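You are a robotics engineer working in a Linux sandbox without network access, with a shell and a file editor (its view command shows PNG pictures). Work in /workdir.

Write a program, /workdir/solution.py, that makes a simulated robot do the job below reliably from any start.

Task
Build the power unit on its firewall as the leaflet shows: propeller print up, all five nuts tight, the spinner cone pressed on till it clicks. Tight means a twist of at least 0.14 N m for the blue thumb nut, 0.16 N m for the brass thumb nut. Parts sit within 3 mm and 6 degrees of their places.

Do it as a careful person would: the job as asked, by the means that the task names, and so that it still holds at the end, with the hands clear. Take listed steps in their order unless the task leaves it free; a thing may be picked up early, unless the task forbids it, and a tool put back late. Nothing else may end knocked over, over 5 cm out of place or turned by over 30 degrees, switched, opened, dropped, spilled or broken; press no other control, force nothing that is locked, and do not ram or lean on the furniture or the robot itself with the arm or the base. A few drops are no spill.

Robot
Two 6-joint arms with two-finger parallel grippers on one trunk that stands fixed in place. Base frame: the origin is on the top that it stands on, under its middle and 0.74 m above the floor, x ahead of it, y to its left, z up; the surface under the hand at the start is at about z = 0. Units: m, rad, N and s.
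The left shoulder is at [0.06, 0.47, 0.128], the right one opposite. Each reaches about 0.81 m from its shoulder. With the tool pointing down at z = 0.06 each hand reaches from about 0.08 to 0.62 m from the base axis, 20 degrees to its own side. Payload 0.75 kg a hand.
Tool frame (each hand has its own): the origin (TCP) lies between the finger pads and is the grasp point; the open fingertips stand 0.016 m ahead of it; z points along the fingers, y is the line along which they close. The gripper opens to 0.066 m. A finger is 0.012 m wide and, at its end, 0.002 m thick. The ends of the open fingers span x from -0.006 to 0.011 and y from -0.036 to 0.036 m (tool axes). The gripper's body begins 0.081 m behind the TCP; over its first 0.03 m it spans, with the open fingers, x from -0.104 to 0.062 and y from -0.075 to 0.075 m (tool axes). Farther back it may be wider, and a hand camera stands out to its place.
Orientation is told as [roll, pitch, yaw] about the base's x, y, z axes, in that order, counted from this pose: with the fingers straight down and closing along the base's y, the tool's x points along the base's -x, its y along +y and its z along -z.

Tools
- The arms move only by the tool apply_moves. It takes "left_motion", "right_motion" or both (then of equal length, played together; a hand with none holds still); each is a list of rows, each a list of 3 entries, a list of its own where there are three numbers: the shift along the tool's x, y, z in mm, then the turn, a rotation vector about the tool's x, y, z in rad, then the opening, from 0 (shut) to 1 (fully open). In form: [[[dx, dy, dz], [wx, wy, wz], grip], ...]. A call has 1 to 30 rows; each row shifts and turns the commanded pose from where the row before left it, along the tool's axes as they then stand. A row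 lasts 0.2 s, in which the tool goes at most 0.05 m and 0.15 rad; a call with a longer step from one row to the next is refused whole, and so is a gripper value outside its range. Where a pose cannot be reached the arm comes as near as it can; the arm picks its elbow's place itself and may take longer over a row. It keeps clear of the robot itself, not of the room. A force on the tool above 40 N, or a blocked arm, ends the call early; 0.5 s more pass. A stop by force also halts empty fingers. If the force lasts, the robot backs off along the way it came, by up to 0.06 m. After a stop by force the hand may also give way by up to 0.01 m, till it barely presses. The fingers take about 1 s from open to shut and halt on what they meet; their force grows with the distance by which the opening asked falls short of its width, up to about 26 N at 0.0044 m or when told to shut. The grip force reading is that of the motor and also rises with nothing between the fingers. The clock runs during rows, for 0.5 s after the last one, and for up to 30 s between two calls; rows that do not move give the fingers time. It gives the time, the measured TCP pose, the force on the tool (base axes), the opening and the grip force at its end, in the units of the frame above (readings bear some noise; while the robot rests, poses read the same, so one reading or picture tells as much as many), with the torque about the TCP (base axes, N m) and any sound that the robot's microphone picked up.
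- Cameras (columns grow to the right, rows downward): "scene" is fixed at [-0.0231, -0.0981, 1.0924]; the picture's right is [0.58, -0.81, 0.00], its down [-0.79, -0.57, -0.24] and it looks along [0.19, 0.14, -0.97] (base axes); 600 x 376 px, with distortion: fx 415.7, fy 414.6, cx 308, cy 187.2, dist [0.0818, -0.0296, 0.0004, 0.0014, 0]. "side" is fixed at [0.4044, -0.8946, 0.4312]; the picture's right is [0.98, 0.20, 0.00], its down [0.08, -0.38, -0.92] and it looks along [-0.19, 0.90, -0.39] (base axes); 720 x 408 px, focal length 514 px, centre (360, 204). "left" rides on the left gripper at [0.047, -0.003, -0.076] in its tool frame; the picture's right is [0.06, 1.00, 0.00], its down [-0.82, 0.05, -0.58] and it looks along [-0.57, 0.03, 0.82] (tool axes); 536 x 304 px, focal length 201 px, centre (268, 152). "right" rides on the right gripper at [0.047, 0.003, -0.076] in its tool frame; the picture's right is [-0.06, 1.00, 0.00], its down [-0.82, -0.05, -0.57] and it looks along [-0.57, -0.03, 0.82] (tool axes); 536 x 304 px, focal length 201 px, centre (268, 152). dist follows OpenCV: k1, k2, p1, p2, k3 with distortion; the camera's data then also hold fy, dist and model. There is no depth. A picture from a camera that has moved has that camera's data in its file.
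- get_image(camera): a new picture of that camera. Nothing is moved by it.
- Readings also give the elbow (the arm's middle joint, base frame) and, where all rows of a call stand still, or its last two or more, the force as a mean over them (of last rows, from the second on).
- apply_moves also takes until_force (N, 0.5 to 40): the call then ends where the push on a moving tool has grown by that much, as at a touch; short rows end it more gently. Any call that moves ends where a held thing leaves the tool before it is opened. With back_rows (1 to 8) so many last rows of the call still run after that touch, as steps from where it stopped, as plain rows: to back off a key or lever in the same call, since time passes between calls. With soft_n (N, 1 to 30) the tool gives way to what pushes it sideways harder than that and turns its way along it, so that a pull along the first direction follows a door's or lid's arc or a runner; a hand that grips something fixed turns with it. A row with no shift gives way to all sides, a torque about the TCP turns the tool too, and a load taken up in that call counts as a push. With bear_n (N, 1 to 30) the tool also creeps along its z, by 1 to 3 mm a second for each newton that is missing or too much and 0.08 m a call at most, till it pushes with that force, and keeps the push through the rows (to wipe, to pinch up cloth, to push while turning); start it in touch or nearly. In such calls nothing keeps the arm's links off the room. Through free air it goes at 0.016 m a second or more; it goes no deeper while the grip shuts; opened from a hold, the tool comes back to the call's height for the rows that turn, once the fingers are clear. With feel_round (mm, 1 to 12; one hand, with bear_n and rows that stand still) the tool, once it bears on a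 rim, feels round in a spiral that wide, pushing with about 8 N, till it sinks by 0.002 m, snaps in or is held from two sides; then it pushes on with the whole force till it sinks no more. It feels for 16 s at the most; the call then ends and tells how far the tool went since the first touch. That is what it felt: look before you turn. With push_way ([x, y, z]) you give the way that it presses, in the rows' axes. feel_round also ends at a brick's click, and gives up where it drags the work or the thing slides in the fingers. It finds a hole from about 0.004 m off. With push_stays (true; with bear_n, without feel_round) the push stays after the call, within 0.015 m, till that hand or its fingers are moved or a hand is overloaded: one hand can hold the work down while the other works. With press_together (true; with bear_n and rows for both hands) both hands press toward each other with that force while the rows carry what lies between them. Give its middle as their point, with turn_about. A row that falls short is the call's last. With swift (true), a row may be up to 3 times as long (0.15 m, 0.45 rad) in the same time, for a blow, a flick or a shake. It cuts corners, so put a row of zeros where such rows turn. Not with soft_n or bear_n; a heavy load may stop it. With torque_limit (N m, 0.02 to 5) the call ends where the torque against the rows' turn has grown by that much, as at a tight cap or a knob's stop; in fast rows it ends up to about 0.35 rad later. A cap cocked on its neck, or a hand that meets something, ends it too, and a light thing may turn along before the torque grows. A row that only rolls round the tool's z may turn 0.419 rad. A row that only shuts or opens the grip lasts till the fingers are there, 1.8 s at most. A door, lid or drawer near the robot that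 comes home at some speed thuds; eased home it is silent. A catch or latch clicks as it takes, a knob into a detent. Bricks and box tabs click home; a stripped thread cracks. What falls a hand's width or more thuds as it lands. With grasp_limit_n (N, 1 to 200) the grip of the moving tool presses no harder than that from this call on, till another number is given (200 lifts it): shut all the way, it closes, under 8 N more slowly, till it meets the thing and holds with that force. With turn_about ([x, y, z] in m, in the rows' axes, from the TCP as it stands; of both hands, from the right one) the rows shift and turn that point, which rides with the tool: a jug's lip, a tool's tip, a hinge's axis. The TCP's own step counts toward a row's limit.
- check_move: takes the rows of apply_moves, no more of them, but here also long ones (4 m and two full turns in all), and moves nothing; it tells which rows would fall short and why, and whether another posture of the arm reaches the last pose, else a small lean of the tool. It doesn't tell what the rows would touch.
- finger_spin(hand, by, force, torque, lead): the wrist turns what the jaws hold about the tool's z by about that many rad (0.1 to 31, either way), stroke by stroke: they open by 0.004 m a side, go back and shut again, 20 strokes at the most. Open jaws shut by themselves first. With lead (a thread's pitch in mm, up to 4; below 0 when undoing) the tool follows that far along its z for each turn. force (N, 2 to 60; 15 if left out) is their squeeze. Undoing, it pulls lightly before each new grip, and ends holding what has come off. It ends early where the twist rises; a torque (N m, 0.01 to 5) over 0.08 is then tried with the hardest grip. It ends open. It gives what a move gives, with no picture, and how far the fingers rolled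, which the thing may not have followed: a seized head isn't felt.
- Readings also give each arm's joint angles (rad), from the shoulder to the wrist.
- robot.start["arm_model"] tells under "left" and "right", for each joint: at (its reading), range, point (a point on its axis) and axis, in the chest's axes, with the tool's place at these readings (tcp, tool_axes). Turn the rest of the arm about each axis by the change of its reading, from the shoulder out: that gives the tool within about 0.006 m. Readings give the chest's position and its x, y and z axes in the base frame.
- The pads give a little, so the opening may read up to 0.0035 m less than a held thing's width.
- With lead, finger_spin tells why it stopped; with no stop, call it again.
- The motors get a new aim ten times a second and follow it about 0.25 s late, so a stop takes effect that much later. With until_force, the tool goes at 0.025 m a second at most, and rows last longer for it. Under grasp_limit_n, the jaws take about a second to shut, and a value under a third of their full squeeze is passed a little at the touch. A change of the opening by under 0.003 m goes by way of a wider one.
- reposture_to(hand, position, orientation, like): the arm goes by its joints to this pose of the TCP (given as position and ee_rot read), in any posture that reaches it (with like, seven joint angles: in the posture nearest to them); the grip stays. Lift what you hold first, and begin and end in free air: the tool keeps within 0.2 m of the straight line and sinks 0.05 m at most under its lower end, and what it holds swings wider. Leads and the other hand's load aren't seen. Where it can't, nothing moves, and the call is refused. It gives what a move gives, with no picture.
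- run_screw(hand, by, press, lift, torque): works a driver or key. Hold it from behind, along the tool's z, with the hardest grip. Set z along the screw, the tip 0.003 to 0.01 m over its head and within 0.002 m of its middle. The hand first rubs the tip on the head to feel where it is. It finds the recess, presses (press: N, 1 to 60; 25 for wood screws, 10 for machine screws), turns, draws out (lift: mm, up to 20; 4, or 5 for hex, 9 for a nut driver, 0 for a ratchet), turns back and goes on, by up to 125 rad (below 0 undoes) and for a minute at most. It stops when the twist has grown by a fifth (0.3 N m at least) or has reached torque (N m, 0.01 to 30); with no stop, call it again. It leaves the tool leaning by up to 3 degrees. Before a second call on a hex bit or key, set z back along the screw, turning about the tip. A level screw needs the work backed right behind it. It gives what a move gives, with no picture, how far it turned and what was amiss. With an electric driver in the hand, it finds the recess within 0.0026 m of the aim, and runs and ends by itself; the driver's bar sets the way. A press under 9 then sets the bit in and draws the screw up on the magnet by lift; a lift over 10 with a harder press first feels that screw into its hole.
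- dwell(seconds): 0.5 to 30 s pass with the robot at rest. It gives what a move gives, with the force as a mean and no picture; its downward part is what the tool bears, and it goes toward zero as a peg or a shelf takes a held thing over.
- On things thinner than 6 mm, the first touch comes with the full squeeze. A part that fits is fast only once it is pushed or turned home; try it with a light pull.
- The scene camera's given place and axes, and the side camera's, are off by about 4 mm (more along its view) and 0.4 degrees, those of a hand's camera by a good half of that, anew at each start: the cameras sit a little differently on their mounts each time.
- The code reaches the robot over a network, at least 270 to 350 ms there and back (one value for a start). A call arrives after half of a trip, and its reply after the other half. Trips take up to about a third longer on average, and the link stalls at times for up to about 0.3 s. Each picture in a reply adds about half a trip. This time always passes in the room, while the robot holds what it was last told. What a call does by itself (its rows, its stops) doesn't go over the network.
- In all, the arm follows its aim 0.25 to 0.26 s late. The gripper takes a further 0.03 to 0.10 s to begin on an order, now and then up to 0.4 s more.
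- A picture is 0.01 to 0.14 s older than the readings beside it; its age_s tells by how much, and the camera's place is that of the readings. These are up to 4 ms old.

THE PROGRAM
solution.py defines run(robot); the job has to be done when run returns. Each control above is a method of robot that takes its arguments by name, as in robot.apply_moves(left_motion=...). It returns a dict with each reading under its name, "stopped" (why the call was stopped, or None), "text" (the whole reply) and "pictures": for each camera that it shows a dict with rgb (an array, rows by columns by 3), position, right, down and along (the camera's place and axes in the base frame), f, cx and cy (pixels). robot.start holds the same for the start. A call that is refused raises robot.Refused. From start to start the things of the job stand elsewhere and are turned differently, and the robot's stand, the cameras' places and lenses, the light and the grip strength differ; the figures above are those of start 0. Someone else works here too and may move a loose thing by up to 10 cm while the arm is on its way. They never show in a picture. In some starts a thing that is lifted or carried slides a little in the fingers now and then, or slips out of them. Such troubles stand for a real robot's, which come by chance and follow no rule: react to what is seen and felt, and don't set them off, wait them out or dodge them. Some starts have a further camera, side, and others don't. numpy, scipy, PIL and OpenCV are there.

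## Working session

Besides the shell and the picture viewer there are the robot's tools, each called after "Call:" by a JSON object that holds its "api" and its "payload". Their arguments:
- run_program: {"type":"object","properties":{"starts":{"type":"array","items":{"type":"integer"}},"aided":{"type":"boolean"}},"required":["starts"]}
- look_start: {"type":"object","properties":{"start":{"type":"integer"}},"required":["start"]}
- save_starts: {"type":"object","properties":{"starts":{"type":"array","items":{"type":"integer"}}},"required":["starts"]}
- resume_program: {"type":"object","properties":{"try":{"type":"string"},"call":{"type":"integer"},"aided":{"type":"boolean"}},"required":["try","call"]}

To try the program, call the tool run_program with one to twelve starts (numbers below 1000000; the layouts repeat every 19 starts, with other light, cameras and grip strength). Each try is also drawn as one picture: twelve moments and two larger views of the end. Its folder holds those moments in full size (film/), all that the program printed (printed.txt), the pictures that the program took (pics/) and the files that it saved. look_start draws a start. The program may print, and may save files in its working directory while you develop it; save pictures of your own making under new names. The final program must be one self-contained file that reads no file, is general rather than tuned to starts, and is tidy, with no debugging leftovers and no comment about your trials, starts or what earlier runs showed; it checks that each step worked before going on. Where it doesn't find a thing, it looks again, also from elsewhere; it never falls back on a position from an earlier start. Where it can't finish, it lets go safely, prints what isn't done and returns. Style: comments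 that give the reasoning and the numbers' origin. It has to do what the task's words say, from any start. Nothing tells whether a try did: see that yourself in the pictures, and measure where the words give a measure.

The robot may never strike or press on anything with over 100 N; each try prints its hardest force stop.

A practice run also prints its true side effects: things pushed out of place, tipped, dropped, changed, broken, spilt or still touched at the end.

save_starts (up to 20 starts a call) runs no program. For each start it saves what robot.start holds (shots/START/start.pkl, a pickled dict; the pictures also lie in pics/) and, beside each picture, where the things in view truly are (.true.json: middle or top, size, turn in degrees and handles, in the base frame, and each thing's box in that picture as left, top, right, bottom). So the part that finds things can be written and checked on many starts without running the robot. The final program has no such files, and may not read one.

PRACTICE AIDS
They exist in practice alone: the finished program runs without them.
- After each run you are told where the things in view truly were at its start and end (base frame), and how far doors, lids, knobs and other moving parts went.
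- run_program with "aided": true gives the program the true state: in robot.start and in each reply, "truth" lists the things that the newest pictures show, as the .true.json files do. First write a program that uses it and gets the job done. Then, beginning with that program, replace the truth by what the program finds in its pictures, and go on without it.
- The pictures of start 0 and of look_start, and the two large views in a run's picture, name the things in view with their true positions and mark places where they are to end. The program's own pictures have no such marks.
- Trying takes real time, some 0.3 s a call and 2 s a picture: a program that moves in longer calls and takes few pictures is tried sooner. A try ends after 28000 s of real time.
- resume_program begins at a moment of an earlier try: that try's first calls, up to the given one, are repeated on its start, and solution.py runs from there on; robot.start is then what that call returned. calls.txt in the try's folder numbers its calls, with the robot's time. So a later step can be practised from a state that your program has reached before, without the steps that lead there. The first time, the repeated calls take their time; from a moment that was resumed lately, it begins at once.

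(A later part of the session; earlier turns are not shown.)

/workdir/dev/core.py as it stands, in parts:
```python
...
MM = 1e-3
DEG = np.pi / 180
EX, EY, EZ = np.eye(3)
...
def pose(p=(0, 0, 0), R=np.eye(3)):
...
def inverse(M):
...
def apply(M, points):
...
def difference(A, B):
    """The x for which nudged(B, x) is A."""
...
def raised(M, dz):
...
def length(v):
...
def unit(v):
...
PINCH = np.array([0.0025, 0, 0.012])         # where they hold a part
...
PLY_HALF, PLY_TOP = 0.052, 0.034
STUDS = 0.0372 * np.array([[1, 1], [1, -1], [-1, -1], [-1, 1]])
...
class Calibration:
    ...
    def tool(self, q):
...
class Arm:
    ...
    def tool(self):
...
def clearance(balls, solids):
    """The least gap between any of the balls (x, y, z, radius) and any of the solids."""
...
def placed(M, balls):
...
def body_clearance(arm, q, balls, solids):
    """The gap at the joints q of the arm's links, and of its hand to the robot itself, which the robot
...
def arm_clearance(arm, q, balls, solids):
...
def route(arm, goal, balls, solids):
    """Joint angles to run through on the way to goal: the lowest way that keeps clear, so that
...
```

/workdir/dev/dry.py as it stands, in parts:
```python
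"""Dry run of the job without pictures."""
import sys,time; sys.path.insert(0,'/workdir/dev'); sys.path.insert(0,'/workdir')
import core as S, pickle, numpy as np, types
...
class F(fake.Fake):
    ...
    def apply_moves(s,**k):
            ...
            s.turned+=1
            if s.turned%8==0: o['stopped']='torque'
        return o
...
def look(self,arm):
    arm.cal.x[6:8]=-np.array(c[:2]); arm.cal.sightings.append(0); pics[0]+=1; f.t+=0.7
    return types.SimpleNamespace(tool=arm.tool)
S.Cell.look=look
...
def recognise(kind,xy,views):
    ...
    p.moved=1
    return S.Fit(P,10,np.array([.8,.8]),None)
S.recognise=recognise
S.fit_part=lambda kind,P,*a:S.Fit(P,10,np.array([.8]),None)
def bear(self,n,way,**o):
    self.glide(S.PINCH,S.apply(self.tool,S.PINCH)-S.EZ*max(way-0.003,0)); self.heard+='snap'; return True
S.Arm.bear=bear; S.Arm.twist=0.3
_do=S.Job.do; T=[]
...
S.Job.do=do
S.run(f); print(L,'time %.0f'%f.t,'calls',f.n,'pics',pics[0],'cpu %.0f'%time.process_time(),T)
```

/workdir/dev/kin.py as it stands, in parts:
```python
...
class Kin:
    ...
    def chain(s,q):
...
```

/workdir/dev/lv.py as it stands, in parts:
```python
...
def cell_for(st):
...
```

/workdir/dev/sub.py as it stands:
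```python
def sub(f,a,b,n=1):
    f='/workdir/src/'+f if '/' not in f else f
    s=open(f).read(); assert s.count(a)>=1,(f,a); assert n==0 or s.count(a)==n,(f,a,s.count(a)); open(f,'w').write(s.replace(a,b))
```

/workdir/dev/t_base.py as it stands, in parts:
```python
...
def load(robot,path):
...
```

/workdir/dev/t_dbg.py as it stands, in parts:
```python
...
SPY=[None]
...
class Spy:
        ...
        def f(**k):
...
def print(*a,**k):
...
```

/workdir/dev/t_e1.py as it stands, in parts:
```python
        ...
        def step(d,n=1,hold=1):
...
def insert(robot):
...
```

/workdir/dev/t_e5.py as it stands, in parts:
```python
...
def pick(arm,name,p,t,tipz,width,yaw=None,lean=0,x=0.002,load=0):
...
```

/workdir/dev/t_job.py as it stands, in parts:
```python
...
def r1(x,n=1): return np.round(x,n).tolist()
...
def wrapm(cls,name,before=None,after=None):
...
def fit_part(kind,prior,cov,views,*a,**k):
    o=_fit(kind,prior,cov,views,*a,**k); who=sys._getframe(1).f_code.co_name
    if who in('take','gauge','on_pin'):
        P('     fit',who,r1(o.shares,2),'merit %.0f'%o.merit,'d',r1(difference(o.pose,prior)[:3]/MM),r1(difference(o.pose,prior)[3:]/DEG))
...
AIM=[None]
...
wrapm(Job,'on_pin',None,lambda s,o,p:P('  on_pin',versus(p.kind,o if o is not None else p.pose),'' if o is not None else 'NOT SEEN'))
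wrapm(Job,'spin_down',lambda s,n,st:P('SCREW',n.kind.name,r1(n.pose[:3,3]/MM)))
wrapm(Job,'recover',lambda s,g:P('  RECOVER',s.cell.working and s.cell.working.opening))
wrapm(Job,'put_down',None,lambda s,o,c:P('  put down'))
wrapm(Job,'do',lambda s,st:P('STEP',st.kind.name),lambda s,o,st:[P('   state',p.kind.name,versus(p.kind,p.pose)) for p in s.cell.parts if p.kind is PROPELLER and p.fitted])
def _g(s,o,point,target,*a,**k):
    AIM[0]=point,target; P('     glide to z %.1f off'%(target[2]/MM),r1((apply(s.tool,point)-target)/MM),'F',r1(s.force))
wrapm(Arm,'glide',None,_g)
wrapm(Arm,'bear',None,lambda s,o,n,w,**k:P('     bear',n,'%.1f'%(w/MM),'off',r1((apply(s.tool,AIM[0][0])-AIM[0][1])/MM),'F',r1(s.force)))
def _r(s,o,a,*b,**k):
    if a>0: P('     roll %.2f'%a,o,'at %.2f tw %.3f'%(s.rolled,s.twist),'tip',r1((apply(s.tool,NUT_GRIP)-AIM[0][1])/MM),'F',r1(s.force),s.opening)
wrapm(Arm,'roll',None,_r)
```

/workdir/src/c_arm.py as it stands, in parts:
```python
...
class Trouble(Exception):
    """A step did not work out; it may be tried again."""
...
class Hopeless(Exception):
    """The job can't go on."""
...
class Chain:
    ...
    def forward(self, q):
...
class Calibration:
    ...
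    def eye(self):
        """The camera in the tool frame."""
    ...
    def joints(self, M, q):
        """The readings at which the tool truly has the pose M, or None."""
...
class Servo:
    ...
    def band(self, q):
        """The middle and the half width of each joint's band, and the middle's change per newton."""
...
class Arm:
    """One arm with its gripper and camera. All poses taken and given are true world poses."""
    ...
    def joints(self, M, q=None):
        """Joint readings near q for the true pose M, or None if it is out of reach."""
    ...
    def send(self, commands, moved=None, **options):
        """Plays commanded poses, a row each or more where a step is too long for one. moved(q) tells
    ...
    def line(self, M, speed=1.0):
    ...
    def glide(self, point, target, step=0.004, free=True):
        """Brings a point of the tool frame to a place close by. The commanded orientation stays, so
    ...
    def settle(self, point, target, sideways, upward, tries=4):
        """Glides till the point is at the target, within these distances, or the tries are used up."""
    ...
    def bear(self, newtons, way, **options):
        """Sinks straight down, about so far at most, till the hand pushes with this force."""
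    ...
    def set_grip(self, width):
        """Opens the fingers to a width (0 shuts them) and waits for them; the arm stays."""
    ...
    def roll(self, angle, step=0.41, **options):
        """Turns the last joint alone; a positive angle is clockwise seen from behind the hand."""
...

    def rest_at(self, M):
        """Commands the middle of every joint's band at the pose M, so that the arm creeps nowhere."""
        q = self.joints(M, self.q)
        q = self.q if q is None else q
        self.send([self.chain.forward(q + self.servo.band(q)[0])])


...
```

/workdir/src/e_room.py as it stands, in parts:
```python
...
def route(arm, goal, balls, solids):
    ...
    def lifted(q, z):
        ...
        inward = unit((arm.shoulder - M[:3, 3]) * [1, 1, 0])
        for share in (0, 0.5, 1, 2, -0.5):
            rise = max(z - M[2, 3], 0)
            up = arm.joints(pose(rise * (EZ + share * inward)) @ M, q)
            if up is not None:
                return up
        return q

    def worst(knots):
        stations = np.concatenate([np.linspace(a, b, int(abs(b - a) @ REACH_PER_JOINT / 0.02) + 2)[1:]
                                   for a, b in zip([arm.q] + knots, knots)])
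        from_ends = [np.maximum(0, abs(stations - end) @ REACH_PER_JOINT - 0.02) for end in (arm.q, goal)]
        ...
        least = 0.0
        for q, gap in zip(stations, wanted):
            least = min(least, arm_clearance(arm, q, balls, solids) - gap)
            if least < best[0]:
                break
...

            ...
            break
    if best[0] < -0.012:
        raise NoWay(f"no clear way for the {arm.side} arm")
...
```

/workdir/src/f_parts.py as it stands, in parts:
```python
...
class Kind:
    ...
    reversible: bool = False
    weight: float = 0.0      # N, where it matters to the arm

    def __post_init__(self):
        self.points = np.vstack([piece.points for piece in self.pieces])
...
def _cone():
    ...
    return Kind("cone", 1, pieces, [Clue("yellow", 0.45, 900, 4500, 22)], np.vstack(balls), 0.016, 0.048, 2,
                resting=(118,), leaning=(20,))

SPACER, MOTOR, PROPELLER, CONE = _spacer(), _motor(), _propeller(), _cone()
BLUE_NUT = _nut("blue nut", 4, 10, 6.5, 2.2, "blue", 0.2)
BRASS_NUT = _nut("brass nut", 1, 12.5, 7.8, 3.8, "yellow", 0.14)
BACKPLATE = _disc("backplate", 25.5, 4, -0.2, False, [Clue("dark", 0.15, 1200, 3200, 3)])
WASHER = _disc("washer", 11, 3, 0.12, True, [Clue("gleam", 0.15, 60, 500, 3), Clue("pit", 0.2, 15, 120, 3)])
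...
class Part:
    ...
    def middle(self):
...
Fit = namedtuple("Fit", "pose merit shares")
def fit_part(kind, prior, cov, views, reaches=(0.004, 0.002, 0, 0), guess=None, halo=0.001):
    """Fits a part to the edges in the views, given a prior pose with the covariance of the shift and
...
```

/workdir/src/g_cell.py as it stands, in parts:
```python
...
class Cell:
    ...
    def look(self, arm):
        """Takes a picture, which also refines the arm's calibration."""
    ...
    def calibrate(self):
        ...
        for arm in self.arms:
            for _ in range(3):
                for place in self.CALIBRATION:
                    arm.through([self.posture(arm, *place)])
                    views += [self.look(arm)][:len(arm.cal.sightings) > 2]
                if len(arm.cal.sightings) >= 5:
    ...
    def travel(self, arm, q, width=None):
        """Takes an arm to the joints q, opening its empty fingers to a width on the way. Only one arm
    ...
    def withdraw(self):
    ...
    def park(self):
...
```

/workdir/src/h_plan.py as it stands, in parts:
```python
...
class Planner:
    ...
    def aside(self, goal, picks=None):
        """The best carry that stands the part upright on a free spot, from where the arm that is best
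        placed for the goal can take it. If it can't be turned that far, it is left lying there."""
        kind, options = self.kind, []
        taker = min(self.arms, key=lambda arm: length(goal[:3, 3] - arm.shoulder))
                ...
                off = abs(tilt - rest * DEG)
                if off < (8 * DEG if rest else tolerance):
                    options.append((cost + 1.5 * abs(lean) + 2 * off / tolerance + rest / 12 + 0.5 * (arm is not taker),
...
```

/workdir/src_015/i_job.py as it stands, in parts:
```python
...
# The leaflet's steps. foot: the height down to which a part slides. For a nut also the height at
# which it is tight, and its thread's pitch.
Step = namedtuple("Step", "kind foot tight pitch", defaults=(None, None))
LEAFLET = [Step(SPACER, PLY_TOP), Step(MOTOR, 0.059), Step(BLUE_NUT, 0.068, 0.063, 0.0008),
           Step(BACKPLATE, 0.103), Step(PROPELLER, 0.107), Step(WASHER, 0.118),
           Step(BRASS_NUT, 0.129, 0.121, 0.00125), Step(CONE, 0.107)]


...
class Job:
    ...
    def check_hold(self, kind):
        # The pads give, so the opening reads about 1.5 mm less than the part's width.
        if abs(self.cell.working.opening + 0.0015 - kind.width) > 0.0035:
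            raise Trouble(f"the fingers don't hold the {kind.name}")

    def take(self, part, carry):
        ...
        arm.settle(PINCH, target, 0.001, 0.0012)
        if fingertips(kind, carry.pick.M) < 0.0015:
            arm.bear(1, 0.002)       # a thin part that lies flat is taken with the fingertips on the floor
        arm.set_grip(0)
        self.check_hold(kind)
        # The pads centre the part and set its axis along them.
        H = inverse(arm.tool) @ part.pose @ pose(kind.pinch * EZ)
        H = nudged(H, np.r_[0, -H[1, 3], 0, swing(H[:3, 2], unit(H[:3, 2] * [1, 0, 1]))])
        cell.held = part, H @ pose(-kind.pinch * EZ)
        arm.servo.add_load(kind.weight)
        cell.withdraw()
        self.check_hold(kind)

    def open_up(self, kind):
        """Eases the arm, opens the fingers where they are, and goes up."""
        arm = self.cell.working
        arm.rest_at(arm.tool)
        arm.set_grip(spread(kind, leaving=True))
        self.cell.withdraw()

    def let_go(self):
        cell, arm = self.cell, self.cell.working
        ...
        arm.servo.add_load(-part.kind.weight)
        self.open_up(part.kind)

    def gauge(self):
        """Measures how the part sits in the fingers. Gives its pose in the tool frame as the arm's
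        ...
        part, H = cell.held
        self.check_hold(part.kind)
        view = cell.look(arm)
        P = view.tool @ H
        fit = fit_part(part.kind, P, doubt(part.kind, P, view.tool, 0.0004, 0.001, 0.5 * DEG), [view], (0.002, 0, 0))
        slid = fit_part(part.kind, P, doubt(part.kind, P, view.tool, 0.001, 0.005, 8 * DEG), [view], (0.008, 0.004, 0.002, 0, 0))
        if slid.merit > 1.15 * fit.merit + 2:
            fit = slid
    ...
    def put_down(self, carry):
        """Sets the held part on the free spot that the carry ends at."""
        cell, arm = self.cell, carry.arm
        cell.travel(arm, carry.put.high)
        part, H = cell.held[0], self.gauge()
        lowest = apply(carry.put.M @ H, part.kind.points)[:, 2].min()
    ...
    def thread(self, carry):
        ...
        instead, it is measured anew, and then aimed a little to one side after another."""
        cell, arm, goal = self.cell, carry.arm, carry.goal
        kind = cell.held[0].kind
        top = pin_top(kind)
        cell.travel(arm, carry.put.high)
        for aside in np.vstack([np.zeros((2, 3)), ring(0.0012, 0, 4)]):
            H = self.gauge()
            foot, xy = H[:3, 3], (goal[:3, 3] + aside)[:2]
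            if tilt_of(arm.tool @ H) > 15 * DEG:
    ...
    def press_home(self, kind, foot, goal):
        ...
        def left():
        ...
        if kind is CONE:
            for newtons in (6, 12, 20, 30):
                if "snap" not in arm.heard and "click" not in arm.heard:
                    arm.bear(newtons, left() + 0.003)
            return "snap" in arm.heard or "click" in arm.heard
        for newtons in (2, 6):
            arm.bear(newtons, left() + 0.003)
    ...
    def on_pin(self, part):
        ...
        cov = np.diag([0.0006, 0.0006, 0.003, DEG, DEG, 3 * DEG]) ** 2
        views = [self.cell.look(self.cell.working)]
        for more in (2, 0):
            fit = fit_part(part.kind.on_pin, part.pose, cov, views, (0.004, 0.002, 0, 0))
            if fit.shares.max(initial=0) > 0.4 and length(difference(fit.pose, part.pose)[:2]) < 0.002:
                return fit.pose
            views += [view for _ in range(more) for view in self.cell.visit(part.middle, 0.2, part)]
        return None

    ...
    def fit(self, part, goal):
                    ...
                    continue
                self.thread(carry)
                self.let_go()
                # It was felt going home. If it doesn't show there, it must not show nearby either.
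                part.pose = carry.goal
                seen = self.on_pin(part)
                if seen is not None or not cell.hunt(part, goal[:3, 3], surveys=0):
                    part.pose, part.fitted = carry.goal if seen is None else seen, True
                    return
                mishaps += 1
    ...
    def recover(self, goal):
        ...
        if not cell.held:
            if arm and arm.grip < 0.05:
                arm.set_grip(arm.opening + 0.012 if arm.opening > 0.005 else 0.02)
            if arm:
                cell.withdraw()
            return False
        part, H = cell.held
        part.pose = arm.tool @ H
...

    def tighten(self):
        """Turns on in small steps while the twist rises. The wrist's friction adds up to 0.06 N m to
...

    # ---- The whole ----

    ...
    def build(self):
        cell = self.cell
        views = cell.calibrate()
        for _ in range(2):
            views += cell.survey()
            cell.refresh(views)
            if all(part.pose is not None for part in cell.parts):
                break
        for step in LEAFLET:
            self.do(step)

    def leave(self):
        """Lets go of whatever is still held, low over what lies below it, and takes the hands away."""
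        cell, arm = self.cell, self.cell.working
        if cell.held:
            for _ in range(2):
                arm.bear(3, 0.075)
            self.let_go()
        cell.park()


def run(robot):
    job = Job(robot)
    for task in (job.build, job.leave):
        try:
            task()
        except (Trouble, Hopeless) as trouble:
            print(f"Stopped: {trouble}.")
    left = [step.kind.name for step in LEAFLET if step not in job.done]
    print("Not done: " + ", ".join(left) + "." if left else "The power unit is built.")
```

```bash
cd /workdir && cat > /tmp/e7.py <<'EOF'
import sys,re; sys.path.insert(0,'/workdir/dev')
from sub import sub
J='i_job.py'
sub('c_arm.py','''    def rest_at(self, M):
        """Commands the middle of every joint's band at the pose M, so that the arm creeps nowhere."""
        q = self.joints(M, self.q)
        q = self.q if q is None else q
        self.send([self.chain.forward(q + self.servo.band(q)[0])])
''','''    def rest(self):
        """Commands the middle of every joint's band, so that the arm creeps nowhere."""
        self.send([self.chain.forward(self.q + self.servo.band(self.q)[0])])
''')
sub('f_parts.py','''    weight: float = 0.0      # N, where it matters to the arm
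''','''    weight: float = 0.0      # N, where it matters to the arm
    taper: float = 0.0       # how much narrower it may be where the fingers hold it after a slide
''')
sub('f_parts.py','''resting=(118,), leaning=(20,))''','''resting=(118,), leaning=(20,), taper=0.005)''')
sub(J,'''# which it is tight, and its thread's pitch.
Step = namedtuple("Step", "kind foot tight pitch", defaults=(None, None))
LEAFLET = [Step(SPACER, PLY_TOP), Step(MOTOR, 0.059), Step(BLUE_NUT, 0.068, 0.063, 0.0008),
           Step(BACKPLATE, 0.103), Step(PROPELLER, 0.107), Step(WASHER, 0.118),
           Step(BRASS_NUT, 0.129, 0.121, 0.00125), Step(CONE, 0.107)]
''','''# which it is seated, its thread's pitch, and the twist (N m) that the task asks for.
Step = namedtuple("Step", "kind foot seat pitch twist", defaults=(None, None, None))
LEAFLET = [Step(SPACER, PLY_TOP), Step(MOTOR, 0.059), Step(BLUE_NUT, 0.068, 0.063, 0.0008, 0.14),
           Step(BACKPLATE, 0.103), Step(PROPELLER, 0.107), Step(WASHER, 0.118),
           Step(BRASS_NUT, 0.129, 0.121, 0.00125, 0.16), Step(CONE, 0.107)]
STROKE = 2.8     # the last joint turns about 3 rad either way
''')
sub(J,'''        if abs(self.cell.working.opening + 0.0015 - kind.width) > 0.0035:
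''','''        if not -0.0035 - kind.taper < self.cell.working.opening + 0.0015 - kind.width < 0.0035:
''')
sub(J,'''carry.pick.M) < 0.0015:''','''carry.pick.M) < TOUCH:''')
sub(J,'''    def open_up(self, kind):
        """Eases the arm, opens the fingers where they are, and goes up."""
        arm = self.cell.working
        arm.rest_at(arm.tool)
        arm.set_grip(spread(kind, leaving=True))
        self.cell.withdraw()

''','')
sub(J,'''        self.open_up(part.kind)

    def gauge''','''        arm.set_grip(spread(part.kind, leaving=True))
        cell.withdraw()

    def free_hand(self):
        """Opens the working hand's fingers a little, if they are shut, and takes it up into free air."""
        arm = self.cell.working
        if arm and arm.grip == 0:
            arm.set_grip(max(arm.opening + 0.008, 0.02))
        if arm:
            self.cell.withdraw()

    def gauge''')
sub(J,'''        self.check_hold(part.kind)
        view = cell.look(arm)
''','''        view = cell.look(arm)
''')
sub(J,'''        fit = fit_part(part.kind, P, doubt(part.kind, P, view.tool, 0.0004, 0.001, 0.5 * DEG), [view], (0.002, 0, 0))
        slid = fit_part(part.kind, P, doubt(part.kind, P, view.tool, 0.001, 0.005, 8 * DEG), [view], (0.008, 0.004, 0.002, 0, 0))
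''','''        fit, slid = (fit_part(part.kind, P, doubt(part.kind, P, view.tool, *spreads), [view], reaches, halo=0.7)
                     for spreads, reaches in [((0.0004, 0.001, 0.5 * DEG), (0.002, 0, 0)),
                                              ((0.001, 0.005, 8 * DEG), (0.008, 0.004, 0.002, 0, 0))])
''')
sub(J,'''        cell, arm, goal = self.cell, carry.arm, carry.goal
        kind = cell.held[0].kind
''','''        cell, arm = self.cell, carry.arm
        kind = cell.held[0].kind
''')
sub(J,'''            H = self.gauge()
            foot, xy''','''            self.check_hold(kind)
            H = self.gauge()
            goal = cell.stand @ carry.goal
            foot, xy''')
sub(J,'''                return
            self.check_hold(kind)
            cell.withdraw()
''','''                return
            cell.withdraw()
''')
sub(J,'''            for newtons in (6, 12, 20, 30):
                if "snap" not in arm.heard and "click" not in arm.heard:
                    arm.bear(newtons, left() + 0.003)
            return "snap" in arm.heard or "click" in arm.heard
''','''            # It has play on its seat and snaps only near the middle. A harder push would tilt the hand.
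            for newtons, options in [(6, {}), (8, {"feel_round": 5}), (15, {})]:
                arm.bear(newtons, left() + 0.003, **options)
                if "snap" in arm.heard or "click" in arm.heard:
                    return True
            return False
''')
sub(J,'''        views = [self.cell.look(self.cell.working)]
        for more in (2, 0):
            fit = fit_part(part.kind.on_pin, part.pose, cov, views, (0.004, 0.002, 0, 0))
            if fit.shares.max(initial=0) > 0.4 and length(difference(fit.pose, part.pose)[:2]) < 0.002:
                return fit.pose
            views += [view for _ in range(more) for view in self.cell.visit(part.middle, 0.2, part)]
''','''        cell = self.cell
        views = [cell.look(cell.working)]
        for more in (2, 0):
            P = cell.stand @ part.pose
            fit = fit_part(part.kind.on_pin, P, cov, views, (0.004, 0.002, 0, 0), halo=0.7)
            if fit.shares.max(initial=0) > 0.4 and length(difference(fit.pose, P)[:2]) < 0.002:
                return inverse(cell.stand) @ fit.pose
            views += [view for _ in range(more) for view in cell.visit(part.middle, 0.2, part)]
''')
sub(J,'''                self.thread(carry)
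                self.let_go()
''','''                self.thread(carry)
                self.let_go()
                while part.kind is CONE and "pop" in carry.arm.heard and mishaps < 7:
                    mishaps += 1     # it has come off its catch, and sits loosely in its place
                    self.take(part, carry._replace(pick=carry.put._replace(M=cell.stand @ carry.put.M)))
                    self.thread(carry)
                    self.let_go()
''')
sub(J,'''            if arm and arm.grip < 0.05:
                arm.set_grip(arm.opening + 0.012 if arm.opening > 0.005 else 0.02)
            if arm:
                cell.withdraw()
            return False
''','''            self.free_hand()
            return False
''')
s=open('/workdir/src/'+J).read()
a=s.index('    def tighten(self):'); b=s.index('    # ---- The whole ----')
s=s[:a]+'''    def regrip(self, nut, point, angle):
        """Opens the fingers, rolls the last joint back to an angle, and shuts them with the nut at a
        point of the tool frame. The arm drifts as it rolls, so it is centred before and after."""
        cell, arm = self.cell, self.cell.working
        target = apply(cell.stand @ nut.pose, (nut.kind.pinch + 0.001) * EZ)
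        arm.set_grip(nut.kind.width + 0.005)      # any wider, and the fingers would brush the motor's shaft
        arm.settle(NUT_GRIP, target, 0.0015, 0.002)
        arm.rest()
        if not arm.roll(angle - arm.rolled, torque_limit=0.2):
            raise Trouble(f"the fingers have caught beside a {nut.kind.name}")
        arm.settle(point, target, 0.001, 0.0013)
        arm.rest()
        arm.set_grip(0)
        self.check_hold(nut.kind)

    def tighten(self, nut, step):
        """Turns a stiff nut on in small steps, reading the twist. Tells whether it is tight, or else
        runs freely. The reading holds 0.02 N m of the wrist's friction and as much noise; the pads
        slip at 0.2 to 0.3 N m, so they can't strip the thread."""
        arm, most = self.cell.working, 0.0
        # Slipping pads squeeze the nut out along the tool's x. So it is held in their middle, and with
        # the tool's x along the arm, whose friction then resists; and each grip is a short one.
        for angle in (-0.3, -0.6, 0.0):
            self.regrip(nut, PINCH, angle)
            start, twist = arm.tool, 0.0
            for _ in range(12):
                arm.roll(0.06, step=0.04)
                most, twist = max(most, (twist + arm.twist) / 2), arm.twist
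                if most > step.twist + 0.1 or length(difference(arm.tool, start)[:2]) > 0.003:
                    break
            if not 0.08 < most < step.twist + 0.055:
                break
        if 0.08 < most < step.twist + 0.03:
            raise Trouble(f"the fingers slip on a {nut.kind.name}")
        return most > 0.08

    def spin_down(self, nut, step):
        """Turns a nut, stroke by stroke, till it is tight; its pose follows the thread."""
        cell = self.cell
        arm, stance = Planner(cell, nut).over_nut()
        cell.travel(arm, stance.high, spread(nut.kind, leaving=True))
        arm.line(raised(cell.stand @ stance.M, 0.015))
        cell.look(arm)
        target = apply(cell.stand @ stance.M, NUT_GRIP)
        arm.glide(NUT_GRIP, target + 0.005 * EZ)
        arm.settle(NUT_GRIP, target + 0.001 * EZ, 0.001, 0.0015)
        per_radian, gripped = step.pitch / (2 * np.pi), False
        for _ in range(30):
            if not gripped or arm.rolled > STROKE - 0.3:
                self.regrip(nut, NUT_GRIP, -STROKE)
            # A fast stroke stops 0.35 rad late, so the last 2.3 rad are made in short and slow ones.
            before, ahead = arm.rolled, (nut.pose[2, 3] - step.seat) / per_radian - 2.3
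            angle, pace = (ahead, 0.41) if ahead > 0.3 else (1.0, 0.11)
            gripped = arm.roll(min(angle, STROKE - before), pace, torque_limit=0.12) and arm.twist < 0.11
            nut.pose[2, 3] = max(nut.pose[2, 3] - (arm.rolled - before) * per_radian, step.seat)
            if not gripped and self.tighten(nut, step):
                arm.set_grip(nut.kind.width + 0.006)
                cell.withdraw()
                return
        raise Trouble(f"a {nut.kind.name} does not get tight")

    def screw(self, nut, step):
        cell = self.cell
        xy = STUDS[length(STUDS - nut.pose[:2, 3]).argmin()] if nut.kind is BLUE_NUT else np.zeros(2)
        nut.pose = pose([*xy, step.foot])
        for attempt in range(6):
            try:
                if attempt:
                    self.free_hand()
                    cell.check_stand()
                self.spin_down(nut, step)
                cell.check_stand()
                # Stiffness well short of the thread's end may be a caught finger: it is tried twice more.
                if nut.pose[2, 3] < step.seat + 0.7 * step.pitch or attempt >= 2:
                    return
                print(f"a {nut.kind.name} is stiff too early; trying again")
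            except Trouble as trouble:
                print(f"{trouble}; trying again")
        raise Hopeless(f"a {nut.kind.name} could not be tightened")

'''+s[b:]
a=s.index('    def leave(self):'); b=s.index('def run(robot)')
s=s[:a]+'''    def leave(self):
        """Lets go of whatever is still held, low over what lies below it, and takes the hands away."""
        cell, arm = self.cell, self.cell.working
        for _ in range(3):
            try:
                if cell.held and arm.opening > 0.005:
                    for _ in range(2):
                        arm.bear(3, 0.075)
                    self.let_go()
                cell.held = None
                self.free_hand()
                return cell.park()
            except Trouble as trouble:
                print(f"{trouble}; trying again")


'''+s[b:]
s=s.replace('''    for task in (job.build, job.leave):
        try:
            task()
        except (Trouble, Hopeless) as trouble:
            print(f"Stopped: {trouble}.")
''','''    try:
        job.build()
    except (Trouble, Hopeless) as trouble:
        print(f"Stopped: {trouble}.")
    job.leave()
''')
open('/workdir/src/'+J,'w').write(s)
sub('g_cell.py','''        for _ in range(3):
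            if any(view.stand is not None for view in self.visit(PLY_TOP * EZ, 0.22)):
                break
''','''        views = [self.look(self.working)] if self.working else []
        for _ in range(3):
            if all(view.stand is None for view in views):
                views = self.visit(PLY_TOP * EZ, 0.22)
''')
sub('h_plan.py','''placed for the goal can take it. If it can't be turned that far, it is left lying there."""''','''placed for the goal can take it. If it can't be turned that far, it is left lying there.
        Picks are given for a part that is in the fingers already, and must be put down in any case."""''')
sub('h_plan.py','''                if off < (8 * DEG if rest else tolerance):''','''                if picks or off < (8 * DEG if rest else tolerance):''')
# debug wrappers
T='/workdir/dev/t_job.py'
sub(T,"wrapm(Job,'spin_down',lambda s,n,st:P('SCREW',n.kind.name,r1(n.pose[:3,3]/MM)))","""wrapm(Job,'spin_down',lambda s,n,st:P('SCREW',n.kind.name,r1(n.pose[:3,3]/MM)))
def _rg(s,o,n,pt,a):
    AIM[0]=pt,apply(s.cell.stand@n.pose,(n.kind.pinch+0.001)*EZ); P('    regrip z %.2f'%(n.pose[2,3]/MM),'off',r1((apply(s.cell.working.tool,pt)-AIM[0][1])/MM),s.cell.working.opening)
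wrapm(Job,'regrip',None,_rg)
wrapm(Job,'tighten',None,lambda s,o,n,st:P('  tighten',o))
def _st(s,o):
    R=SPY[0]; t=[t for t in R.truth or [] if 'stand' in t['name']]; s0=[t for t in R.start.get('truth') or [] if 'stand' in t['name']]
    P('  stand',r1(difference(s.stand,np.eye(4))[[0,1,5]]/[MM,MM,DEG]),t and (r1((np.array(t[0]['centre'])-s0[0]['centre'])[:2]/MM),t[0]['yaw']-s0[0]['yaw']))
wrapm(Cell,'check_stand',None,_st)""")
sub(T,"'tip',r1((apply(s.tool,NUT_GRIP)-AIM[0][1])/MM)","'tip',r1((apply(s.tool,AIM[0][0])-AIM[0][1])/MM)")
sub(T,"if who in('take','gauge','on_pin'):","who='gauge' if who=='<genexpr>' else who\n    if who in('take','gauge','on_pin'):")
sub(T,"P('     bear',n,'%.1f'%(w/MM),","P('     bear',n,k or '','%.1f'%(w/MM),")
D='/workdir/dev/dry.py'
sub(D,"S.Fit(P,10,np.array([.8,.8]),None)","S.Fit(P,10,np.array([.8,.8]))")
sub(D,"lambda kind,P,*a:S.Fit(P,10,np.array([.8]),None)","lambda kind,P,*a,**k:S.Fit(P,10,np.array([.8]))")
sub(D,"SimpleNamespace(tool=arm.tool)","SimpleNamespace(tool=arm.tool,stand=1)")
sub(D,"if s.turned%8==0: o['stopped']='torque'","if s.turned%9==0: o['stopped']='torque'\n        s.slow=len(k.get('left_motion') or k.get('right_motion'))==2 and not k.get('torque_limit')")
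sub(D,"S.Arm.twist=0.3","S.Arm.twist=property(lambda s:0.3*f.slow)")
EOF
python3 /tmp/e7.py; python3 dev/mk.py dev/t_dbg.py dev/t_job.py; grep -n "rest_at\|step.tight\|open_up" src/*.py; for l in 4 3; do timeout 280 python3 dev/dry.py $l & done; wait
```

```text
no clear way for the left arm; trying again
no clear way for the left arm; trying again
no clear way for the left arm; trying again
no clear way for the left arm; trying again
no clear way for the left arm; trying again
no clear way for the left arm; trying again
no clear way for the left arm; trying again
Stopped: the blue nut could not be put on.
no clear way for the left arm; trying again
no clear way for the left arm; trying again
no clear way for the left arm; trying again
Not done: blue nut, backplate, propeller, washer, brass nut, cone.
4 time 460 calls 159 pics 61 cpu 15 ['space 311', 'motor 372']
The power unit is built.
3 time 1348 calls 609 pics 110 cpu 25 ['space 313', 'motor 385', 'blue  1011', 'backp 1054', 'prope 1098', 'washe 1136', 'brass 1290', 'cone 1343']
```

```bash
cd /workdir && sed 's/^S.run(f);/import traceback\n_r=S.route\ndef route(arm,goal,balls,solids):\n    try: return _r(arm,goal,balls,solids)\n    except S.NoWay:\n        print([x.name for x in traceback.extract_stack()][-4:],arm.q.round(2),goal.round(2),arm.tool[:3,3].round(3),arm.cal.tool(goal)[:3,3].round(3),S.arm_clearance(arm,arm.q,balls,solids),S.arm_clearance(arm,goal,balls,solids)); pickle.dump((arm.q,goal,balls,solids),open("\/tmp\/route.pkl","wb")); sys.exit()\nS.route=route\nS.run(f);/' dev/dry.py > /tmp/dry2.py; timeout 280 python3 /tmp/dry2.py 4
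```

```text
['fit', 'put_down', 'travel', 'route'] [ 1.38 -0.37  2.34  0.06  0.92  2.92] [ 1.62  0.16  2.09 -1.39  0.9   2.06] [-0.225  0.209  0.12 ] [-0.132  0.054  0.126] 0.00545602918586733 0.017000055060230224
```

```bash
cd /workdir && cat > /tmp/r.py <<'EOF'
import sys; sys.path.insert(0,'/workdir/dev')
from lv import *
st,ps=pickle.load(open('v/lay4.pkl','rb')); c=cell_for(st); arm=c.arms[0]
q,goal,balls,solids=pickle.load(open('/tmp/route.pkl','rb')); arm.q=q
print(arm.shoulder,len(solids))
def show(knots):
    for a,b in zip([q]+knots,knots):
        for x in np.linspace(a,b,6)[1:]:
            B=placed(arm.cal.tool(x),balls); g=[clearance(B,s[None]) for s in solids]
            print(x.round(2),arm.cal.tool(x)[:3,3].round(3),'hand %.3f (%d) body %.3f'%(min(g),np.argmin(g),body_clearance(arm,x,balls,solids)))
show([goal])
EOF
timeout 100 python3 /tmp/r.py; sed 's/^S.run(f);/_p=S.Job.plan\ndef plan(s,part,goal,m):\n    o=_p(s,part,goal,m); c=o[0]; print(part.kind.name,part.middle.round(3),round(S.tilt_of(part.pose)\/S.DEG),o[1],c.arm.side,round(c.cost,1),c.pick.M[:3,3].round(3),round(np.arccos(-c.pick.M[2,2])\/S.DEG),c.put.M[:3,3].round(3),round(np.arccos(-c.put.M[2,2])\/S.DEG),round(S.tilt_of(c.goal)\/S.DEG)); return o\nS.Job.plan=plan\nS.run(f);/' dev/dry.py > dev/dry3.py; timeout 280 python3 dev/dry3.py 4
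```

```text
[-0.27  0.48  0.13] 203
[ 1.43 -0.26  2.29 -0.23  0.92  2.75] [-0.19  0.2   0.11] hand 0.005 (202) body 0.035
[ 1.48 -0.16  2.24 -0.52  0.91  2.58] [-0.16  0.17  0.11] hand 0.003 (202) body 0.060
[ 1.52 -0.05  2.19 -0.81  0.91  2.4 ] [-0.14  0.14  0.11] hand 0.006 (202) body 0.060
[ 1.57  0.05  2.14 -1.1   0.9   2.23] [-0.13  0.1   0.12] hand 0.015 (202) body 0.060
[ 1.62  0.16  2.09 -1.39  0.9   2.06] [-0.13  0.05  0.13] hand 0.017 (202) body 0.034
spacer [-0.062  0.321  0.025] 0 True left 0.2 [-0.06   0.32   0.039] 0 [-0.036  0.035  0.061] 0 0
spacer [0.112 0.351 0.024] 0 True left 0.0 [0.114 0.351 0.039] 0 [0.038 0.035 0.061] 0 0
spacer [0.008 0.281 0.025] 0 True left 1.5 [0.008 0.282 0.039] 18 [ 0.037 -0.036  0.061] 18 0
spacer [-0.143  0.025  0.025] 0 True right 0.0 [-0.142  0.027  0.039] 0 [-0.036 -0.035  0.061] 0 0
motor [0.014 0.17  0.051] 0 True left 0.5 [0.016 0.169 0.05 ] 6 [ 0.001 -0.001  0.097] 6 0
blue nut [-0.193  0.343  0.008] 52 False left 9.2 [-0.185  0.343  0.024] 38 [-0.225  0.204  0.027] 0 90
blue nut [-0.225  0.201  0.01 ] 90 False left 6.7 [-0.225  0.208  0.021] 15 [-0.132  0.054  0.03 ] 60 15
no clear way for the left arm; trying again
no clear way for the left arm; trying again
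no clear way for the left arm; trying again
no clear way for the left arm; trying again
no clear way for the left arm; trying again
no clear way for the left arm; trying again
no clear way for the left arm; trying again
Stopped: the blue nut could not be put on.
no clear way for the left arm; trying again
no clear way for the left arm; trying again
no clear way for the left arm; trying again
Not done: blue nut, backplate, propeller, washer, brass nut, cone.
4 time 460 calls 159 pics 61 cpu 15 ['space 311', 'motor 372']
```

```bash
cd /workdir && cat >> /tmp/r.py <<'EOF'
print('ends',[arm_clearance(arm,x,balls,solids) for x in (q,goal)])
for z in (0.15,0.185,0.22):
    ks=[]
    for x in (q,goal):
        M=arm.cal.tool(x); inward=unit((arm.shoulder-M[:3,3])*[1,1,0]); r=x
        for share in (0,0.5,1,2,-0.5):
            up=arm.joints(pose(max(z-M[2,3],0)*(EZ+share*inward))@M,x)
            if up is not None: r=up; break
        ks.append(r)
    print(z); show(ks+[goal])
try: print(route(arm,goal,balls,solids))
except NoWay as e: print(e)
EOF
timeout 100 python3 /tmp/r.py | tail -n +7
```

```text
ends [np.float64(0.00545602918586733), np.float64(0.017000055060230224)]
0.15
[ 1.38 -0.38  2.32  0.06  0.94  2.92] [-0.23  0.21  0.13] hand 0.022 (202) body 0.003
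[ 1.38 -0.38  2.31  0.06  0.96  2.92] [-0.23  0.21  0.13] hand 0.028 (202) body 0.001
[ 1.38 -0.39  2.29  0.06  0.99  2.92] [-0.23  0.21  0.14] hand 0.034 (202) body -0.001
[ 1.38 -0.4   2.28  0.06  1.01  2.93] [-0.23  0.21  0.14] hand 0.040 (202) body -0.003
[ 1.38 -0.41  2.26  0.06  1.03  2.93] [-0.23  0.21  0.15] hand 0.046 (202) body -0.005
[ 1.43 -0.3   2.22 -0.22  1.01  2.73] [-0.19  0.2   0.14] hand 0.033 (202) body 0.023
[ 1.48 -0.2   2.18 -0.5   0.98  2.54] [-0.16  0.17  0.14] hand 0.031 (202) body 0.053
[ 1.52 -0.1   2.14 -0.78  0.96  2.35] [-0.14  0.14  0.14] hand 0.033 (202) body 0.060
[ 1.57  0.01  2.1  -1.05  0.94  2.15] [-0.13  0.1   0.14] hand 0.041 (202) body 0.060
[ 1.62  0.11  2.06 -1.33  0.91  1.96] [-0.13  0.05  0.15] hand 0.041 (202) body 0.034
[ 1.62  0.12  2.07 -1.34  0.91  1.98] [-0.13  0.05  0.14] hand 0.036 (202) body 0.034
[ 1.62  0.13  2.07 -1.36  0.91  2.  ] [-0.13  0.05  0.14] hand 0.032 (202) body 0.034
[ 1.62  0.14  2.08 -1.37  0.9   2.02] [-0.13  0.05  0.14] hand 0.027 (202) body 0.034
[ 1.62  0.15  2.09 -1.38  0.9   2.04] [-0.13  0.05  0.13] hand 0.022 (202) body 0.034
[ 1.62  0.16  2.09 -1.39  0.9   2.06] [-0.13  0.05  0.13] hand 0.017 (202) body 0.034
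0.185
[ 1.38 -0.38  2.3   0.06  0.97  2.92] [-0.23  0.21  0.13] hand 0.029 (202) body 0.002
[ 1.38 -0.4   2.27  0.06  1.02  2.93] [-0.23  0.21  0.15] hand 0.041 (202) body -0.002
[ 1.38 -0.41  2.23  0.06  1.06  2.93] [-0.23  0.21  0.16] hand 0.054 (202) body -0.005
[ 1.38 -0.42  2.2   0.06  1.11  2.93] [-0.23  0.21  0.17] hand 0.060 (0) body -0.009
[ 1.38 -0.43  2.16  0.05  1.16  2.94] [-0.23  0.21  0.18] hand 0.060 (0) body -0.013
[ 1.43 -0.34  2.13 -0.21  1.12  2.71] [-0.19  0.19  0.17] hand 0.060 (0) body 0.014
[ 1.48 -0.24  2.1  -0.47  1.07  2.49] [-0.16  0.17  0.17] hand 0.060 (0) body 0.041
[ 1.52 -0.14  2.07 -0.73  1.03  2.27] [-0.14  0.14  0.17] hand 0.060 (0) body 0.060
[ 1.57 -0.05  2.04 -0.99  0.99  2.04] [-0.13  0.1   0.18] hand 0.060 (0) body 0.060
[ 1.62  0.05  2.01 -1.25  0.94  1.82] [-0.13  0.05  0.18] hand 0.049 (34) body 0.034
[ 1.62  0.07  2.02 -1.28  0.93  1.87] [-0.13  0.05  0.17] hand 0.049 (34) body 0.034
[ 1.62  0.09  2.04 -1.31  0.92  1.91] [-0.13  0.05  0.16] hand 0.049 (34) body 0.034
[ 1.62  0.12  2.06 -1.34  0.92  1.96] [-0.13  0.05  0.15] hand 0.041 (202) body 0.034
[ 1.62  0.14  2.08 -1.36  0.91  2.01] [-0.13  0.05  0.14] hand 0.029 (202) body 0.034
[ 1.62  0.16  2.09 -1.39  0.9   2.06] [-0.13  0.05  0.13] hand 0.017 (202) body 0.034
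0.22
[ 1.38 -0.39  2.28  0.06  0.99  2.92] [-0.23  0.21  0.14] hand 0.035 (202) body 0.001
[ 1.38 -0.4   2.22  0.06  1.06  2.93] [-0.23  0.2   0.16] hand 0.055 (202) body -0.003
[ 1.38 -0.42  2.17  0.06  1.14  2.93] [-0.23  0.2   0.18] hand 0.060 (0) body -0.007
[ 1.38 -0.43  2.11  0.05  1.21  2.94] [-0.23  0.21  0.2 ] hand 0.060 (0) body -0.012
[ 1.38 -0.45  2.05  0.05  1.28  2.94] [-0.23  0.21  0.22] hand 0.060 (0) body -0.016
[ 1.43 -0.36  2.03 -0.19  1.22  2.69] [-0.19  0.19  0.21] hand 0.060 (0) body 0.008
[ 1.48 -0.27  2.01 -0.44  1.16  2.44] [-0.16  0.17  0.2 ] hand 0.060 (0) body 0.033
[ 1.52 -0.18  1.99 -0.68  1.1   2.19] [-0.14  0.13  0.21] hand 0.060 (0) body 0.060
[ 1.57 -0.09  1.96 -0.93  1.04  1.94] [-0.13  0.1   0.21] hand 0.060 (0) body 0.060
[ 1.62 -0.    1.94 -1.17  0.99  1.69] [-0.13  0.05  0.22] hand 0.049 (34) body 0.034
[ 1.62  0.03  1.97 -1.22  0.97  1.76] [-0.13  0.05  0.2 ] hand 0.049 (34) body 0.034
[ 1.62  0.06  2.   -1.26  0.95  1.84] [-0.13  0.05  0.18] hand 0.049 (34) body 0.034
[ 1.62  0.1   2.03 -1.31  0.93  1.91] [-0.13  0.05  0.16] hand 0.049 (34) body 0.034
[ 1.62  0.13  2.06 -1.35  0.91  1.98] [-0.13  0.05  0.14] hand 0.036 (202) body 0.034
[ 1.62  0.16  2.09 -1.39  0.9   2.06] [-0.13  0.05  0.13] hand 0.017 (202) body 0.034
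no clear way for the left arm
```

```bash
cd /workdir && python3 - <<'EOF'
import sys; sys.path.insert(0,'/workdir/dev')
from sub import sub
sub('e_room.py','''        for share in (0, 0.5, 1, 2, -0.5):
            rise = max(z - M[2, 3], 0)
            up = arm.joints(pose(rise * (EZ + share * inward)) @ M, q)
            if up is not None:
                return up
''','''        for share in (0, 0.5, -0.5, 1, -1, 2):
            up = arm.joints(pose(max(z - M[2, 3], 0) * (EZ + share * inward)) @ M, q)
            if up is not None and arm_clearance(arm, up, balls, solids) > min(ends):
                return up
''')
sub('e_room.py','''    def worst(knots):
''','''    def worst(knots):
        """By how much the way falls short of the wanted gap; an overlap counts fivefold."""
''')
sub('e_room.py','''        for q, gap in zip(stations, wanted):
            least = min(least, arm_clearance(arm, q, balls, solids) - gap)
''','''        for q, want in zip(stations, wanted):
            gap = arm_clearance(arm, q, balls, solids)
            least = min(least, gap - want + 4 * min(gap - min(want, 0), 0))
''')
sub('e_room.py','if best[0] < -0.012:','if best[0] < -0.025:')
EOF
python3 dev/mk.py dev/t_dbg.py dev/t_job.py; cat > dev/dryall.sh <<'EOF'
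cd /workdir; seq 0 18 | xargs -P2 -I{} sh -c 'timeout 280 python3 dev/dry.py {} 2>&1 | tail -4 | cut -c1-170'
EOF
time timeout 570 sh dev/dryall.sh
```

```text
The power unit is built.
1 time 1409 calls 622 pics 114 cpu 29 ['space 319', 'motor 392', 'blue  996', 'backp 1045', 'prope 1143', 'washe 1189', 'brass 1351', 'cone 1404']
The power unit is built.
0 time 1454 calls 633 pics 117 cpu 33 ['space 321', 'motor 379', 'blue  1066', 'backp 1112', 'prope 1155', 'washe 1194', 'brass 1362', 'cone 1450']
The power unit is built.
3 time 1348 calls 609 pics 110 cpu 24 ['space 313', 'motor 385', 'blue  1011', 'backp 1054', 'prope 1098', 'washe 1136', 'brass 1290', 'cone 1343']
The power unit is built.
2 time 1373 calls 614 pics 113 cpu 31 ['space 310', 'motor 372', 'blue  998', 'backp 1041', 'prope 1084', 'washe 1123', 'brass 1277', 'cone 1368']
  File "/workdir/dev/core.py", line 39, in apply
    return np.asarray(points) @ M[:3, :3].T + M[:3, 3]
                                ~^^^^^^^^
TypeError: 'NoneType' object is not subscriptable
The power unit is built.
4 time 1420 calls 628 pics 117 cpu 29 ['space 311', 'motor 372', 'blue  1083', 'backp 1126', 'prope 1170', 'washe 1209', 'brass 1373', 'cone 1415']
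The power unit is built.
6 time 1414 calls 616 pics 116 cpu 32 ['space 319', 'motor 409', 'blue  1073', 'backp 1116', 'prope 1160', 'washe 1199', 'brass 1367', 'cone 1409']
The power unit is built.
7 time 1383 calls 615 pics 113 cpu 28 ['space 310', 'motor 365', 'blue  979', 'backp 1029', 'prope 1123', 'washe 1169', 'brass 1331', 'cone 1378']
The power unit is built.
8 time 1347 calls 602 pics 109 cpu 26 ['space 329', 'motor 392', 'blue  1008', 'backp 1051', 'prope 1095', 'washe 1134', 'brass 1288', 'cone 1342']
The power unit is built.
9 time 1423 calls 629 pics 120 cpu 33 ['space 314', 'motor 391', 'blue  1058', 'backp 1099', 'prope 1143', 'washe 1184', 'brass 1338', 'cone 1419']
The power unit is built.
10 time 1444 calls 623 pics 116 cpu 29 ['space 332', 'motor 372', 'blue  1035', 'backp 1079', 'prope 1122', 'washe 1163', 'brass 1331', 'cone 1439']
The power unit is built.
11 time 1352 calls 596 pics 108 cpu 28 ['space 318', 'motor 367', 'blue  1002', 'backp 1046', 'prope 1089', 'washe 1130', 'brass 1296', 'cone 1347']
Stopped: the blue nut could not be put on.
Not done: blue nut, backplate, propeller, washer, brass nut, cone.
12 time 807 calls 274 pics 91 cpu 28 ['space 323', 'motor 384']
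The power unit is built.
13 time 1531 calls 663 pics 128 cpu 31 ['space 318', 'motor 362', 'blue  1044', 'backp 1083', 'prope 1213', 'washe 1258', 'brass 1424', 'cone 1527']
The power unit is built.
14 time 1326 calls 596 pics 109 cpu 29 ['space 309', 'motor 363', 'blue  989', 'backp 1034', 'prope 1078', 'washe 1118', 'brass 1274', 'cone 1322']
The power unit is built.
16 time 1373 calls 613 pics 113 cpu 27 ['space 311', 'motor 373', 'blue  1003', 'backp 1046', 'prope 1090', 'washe 1129', 'brass 1283', 'cone 1369']
The power unit is built.
15 time 1457 calls 637 pics 120 cpu 33 ['space 365', 'motor 406', 'blue  1018', 'backp 1057', 'prope 1147', 'washe 1197', 'brass 1362', 'cone 1453']
The power unit is built.
17 time 1339 calls 597 pics 109 cpu 25 ['space 316', 'motor 389', 'blue  1003', 'backp 1045', 'prope 1088', 'washe 1127', 'brass 1280', 'cone 1334']
The power unit is built.
18 time 1357 calls 604 pics 112 cpu 25 ['space 314', 'motor 357', 'blue  1017', 'backp 1058', 'prope 1102', 'washe 1143', 'brass 1307', 'cone 1353']
real	4m28.966s
user	8m41.698s
sys	0m2.588s
```

```bash
cd /workdir && (timeout 280 python3 dev/dry3.py 12 | cut -c1-150 &  timeout 280 python3 dev/dry3.py 5 2>&1 | tail -22 | cut -c1-150 > /tmp/o5; wait; cat /tmp/o5)
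```

```text
spacer [-0.173  0.176  0.024] 0 True right 1.3 [-0.173  0.174  0.039] 18 [0.036 0.036 0.061] 18 0
spacer [0.098 0.066 0.025] 0 True left 1.7 [0.097 0.067 0.039] 18 [-0.038  0.038  0.061] 18 0
spacer [-0.116  0.061  0.025] 0 True right 0.0 [-0.115  0.063  0.039] 0 [ 0.039 -0.035  0.061] 0 0
spacer [-0.158 -0.184  0.024] 0 True right 0.1 [-0.157 -0.182  0.039] 0 [-0.036 -0.035  0.061] 0 0
motor [0.086 0.201 0.051] 0 True left 1.9 [0.084 0.201 0.05 ] 24 [-0.001  0.002  0.097] 24 0
blue nut [-0.138  0.394  0.018] 0 True left 1.8 [-0.138  0.393  0.032] 18 [0.036 0.038 0.088] 18 0
blue nut [-0.209  0.327  0.006] 180 False left 11.4 [-0.2    0.327  0.016] 38 [-0.27   0.084  0.019] 52 90
blue nut [-0.275  0.075  0.01 ] 90 False right 8.7 [-0.273  0.078  0.021] 15 [-0.248  0.053  0.021] 15 90
blue nut [-0.25  0.05  0.01] 90 False right 8.4 [-0.248  0.053  0.021] 15 [-0.248  0.053  0.021] 15 90
blue nut [-0.25  0.05  0.01] 90 False right 8.4 [-0.248  0.053  0.021] 15 [-0.248  0.053  0.021] 15 90
blue nut [-0.25  0.05  0.01] 90 False right 8.4 [-0.248  0.053  0.021] 15 [-0.248  0.053  0.021] 15 90
blue nut [-0.25  0.05  0.01] 90 False right 8.4 [-0.248  0.053  0.021] 15 [-0.248  0.053  0.021] 15 90
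blue nut [-0.25  0.05  0.01] 90 False right 8.4 [-0.248  0.053  0.021] 15 [-0.248  0.053  0.021] 15 90
blue nut [-0.25  0.05  0.01] 90 False right 8.4 [-0.248  0.053  0.021] 15 [-0.248  0.053  0.021] 15 90
Stopped: the blue nut could not be put on.
Not done: blue nut, backplate, propeller, washer, brass nut, cone.
12 time 807 calls 274 pics 91 cpu 30 ['space 323', 'motor 384']
                       ~~~^^^^^^^^^^^
  File "/workdir/dev/core.py", line 1970, in do
    self.fit(max((part for part in parts if not part.fitted),
    ~~~~~~~~^^^^^^^^^^^^^^^^^^^^^^^^^^^^^^^^^^^^^^^^^^^^^^^^^
                 key=lambda part: -1 if part.pose is None else leftness(part.middle)), goal)
                 ^^^^^^^^^^^^^^^^^^^^^^^^^^^^^^^^^^^^^^^^^^^^^^^^^^^^^^^^^^^^^^^^^^^^^^^^^^^
  File "/workdir/dev/core.py", line 1823, in fit
    cell.inspect(part)
    ~~~~~~~~~~~~^^^^^^
  File "/workdir/dev/core.py", line 1446, in inspect
    fit = recognise(part.kind, point, views)
  File "/workdir/dev/dry3.py", line 32, in recognise
    p=min((p for p in cell.parts if p.kind is kind),key=lambda p:S.length(p.middle-xy)); f.width=kind.width
  File "/workdir/dev/dry3.py", line 32, in <lambda>
    p=min((p for p in cell.parts if p.kind is kind),key=lambda p:S.length(p.middle-xy)); f.width=kind.width
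                                                                          ^^^^^^^^
  File "/workdir/dev/core.py", line 1065, in middle
    return apply(self.pose, self.kind.middle[:3, 3])
  File "/workdir/dev/core.py", line 39, in apply
    return np.asarray(points) @ M[:3, :3].T + M[:3, 3]
                                ~^^^^^^^^
TypeError: 'NoneType' object is not subscriptable
```

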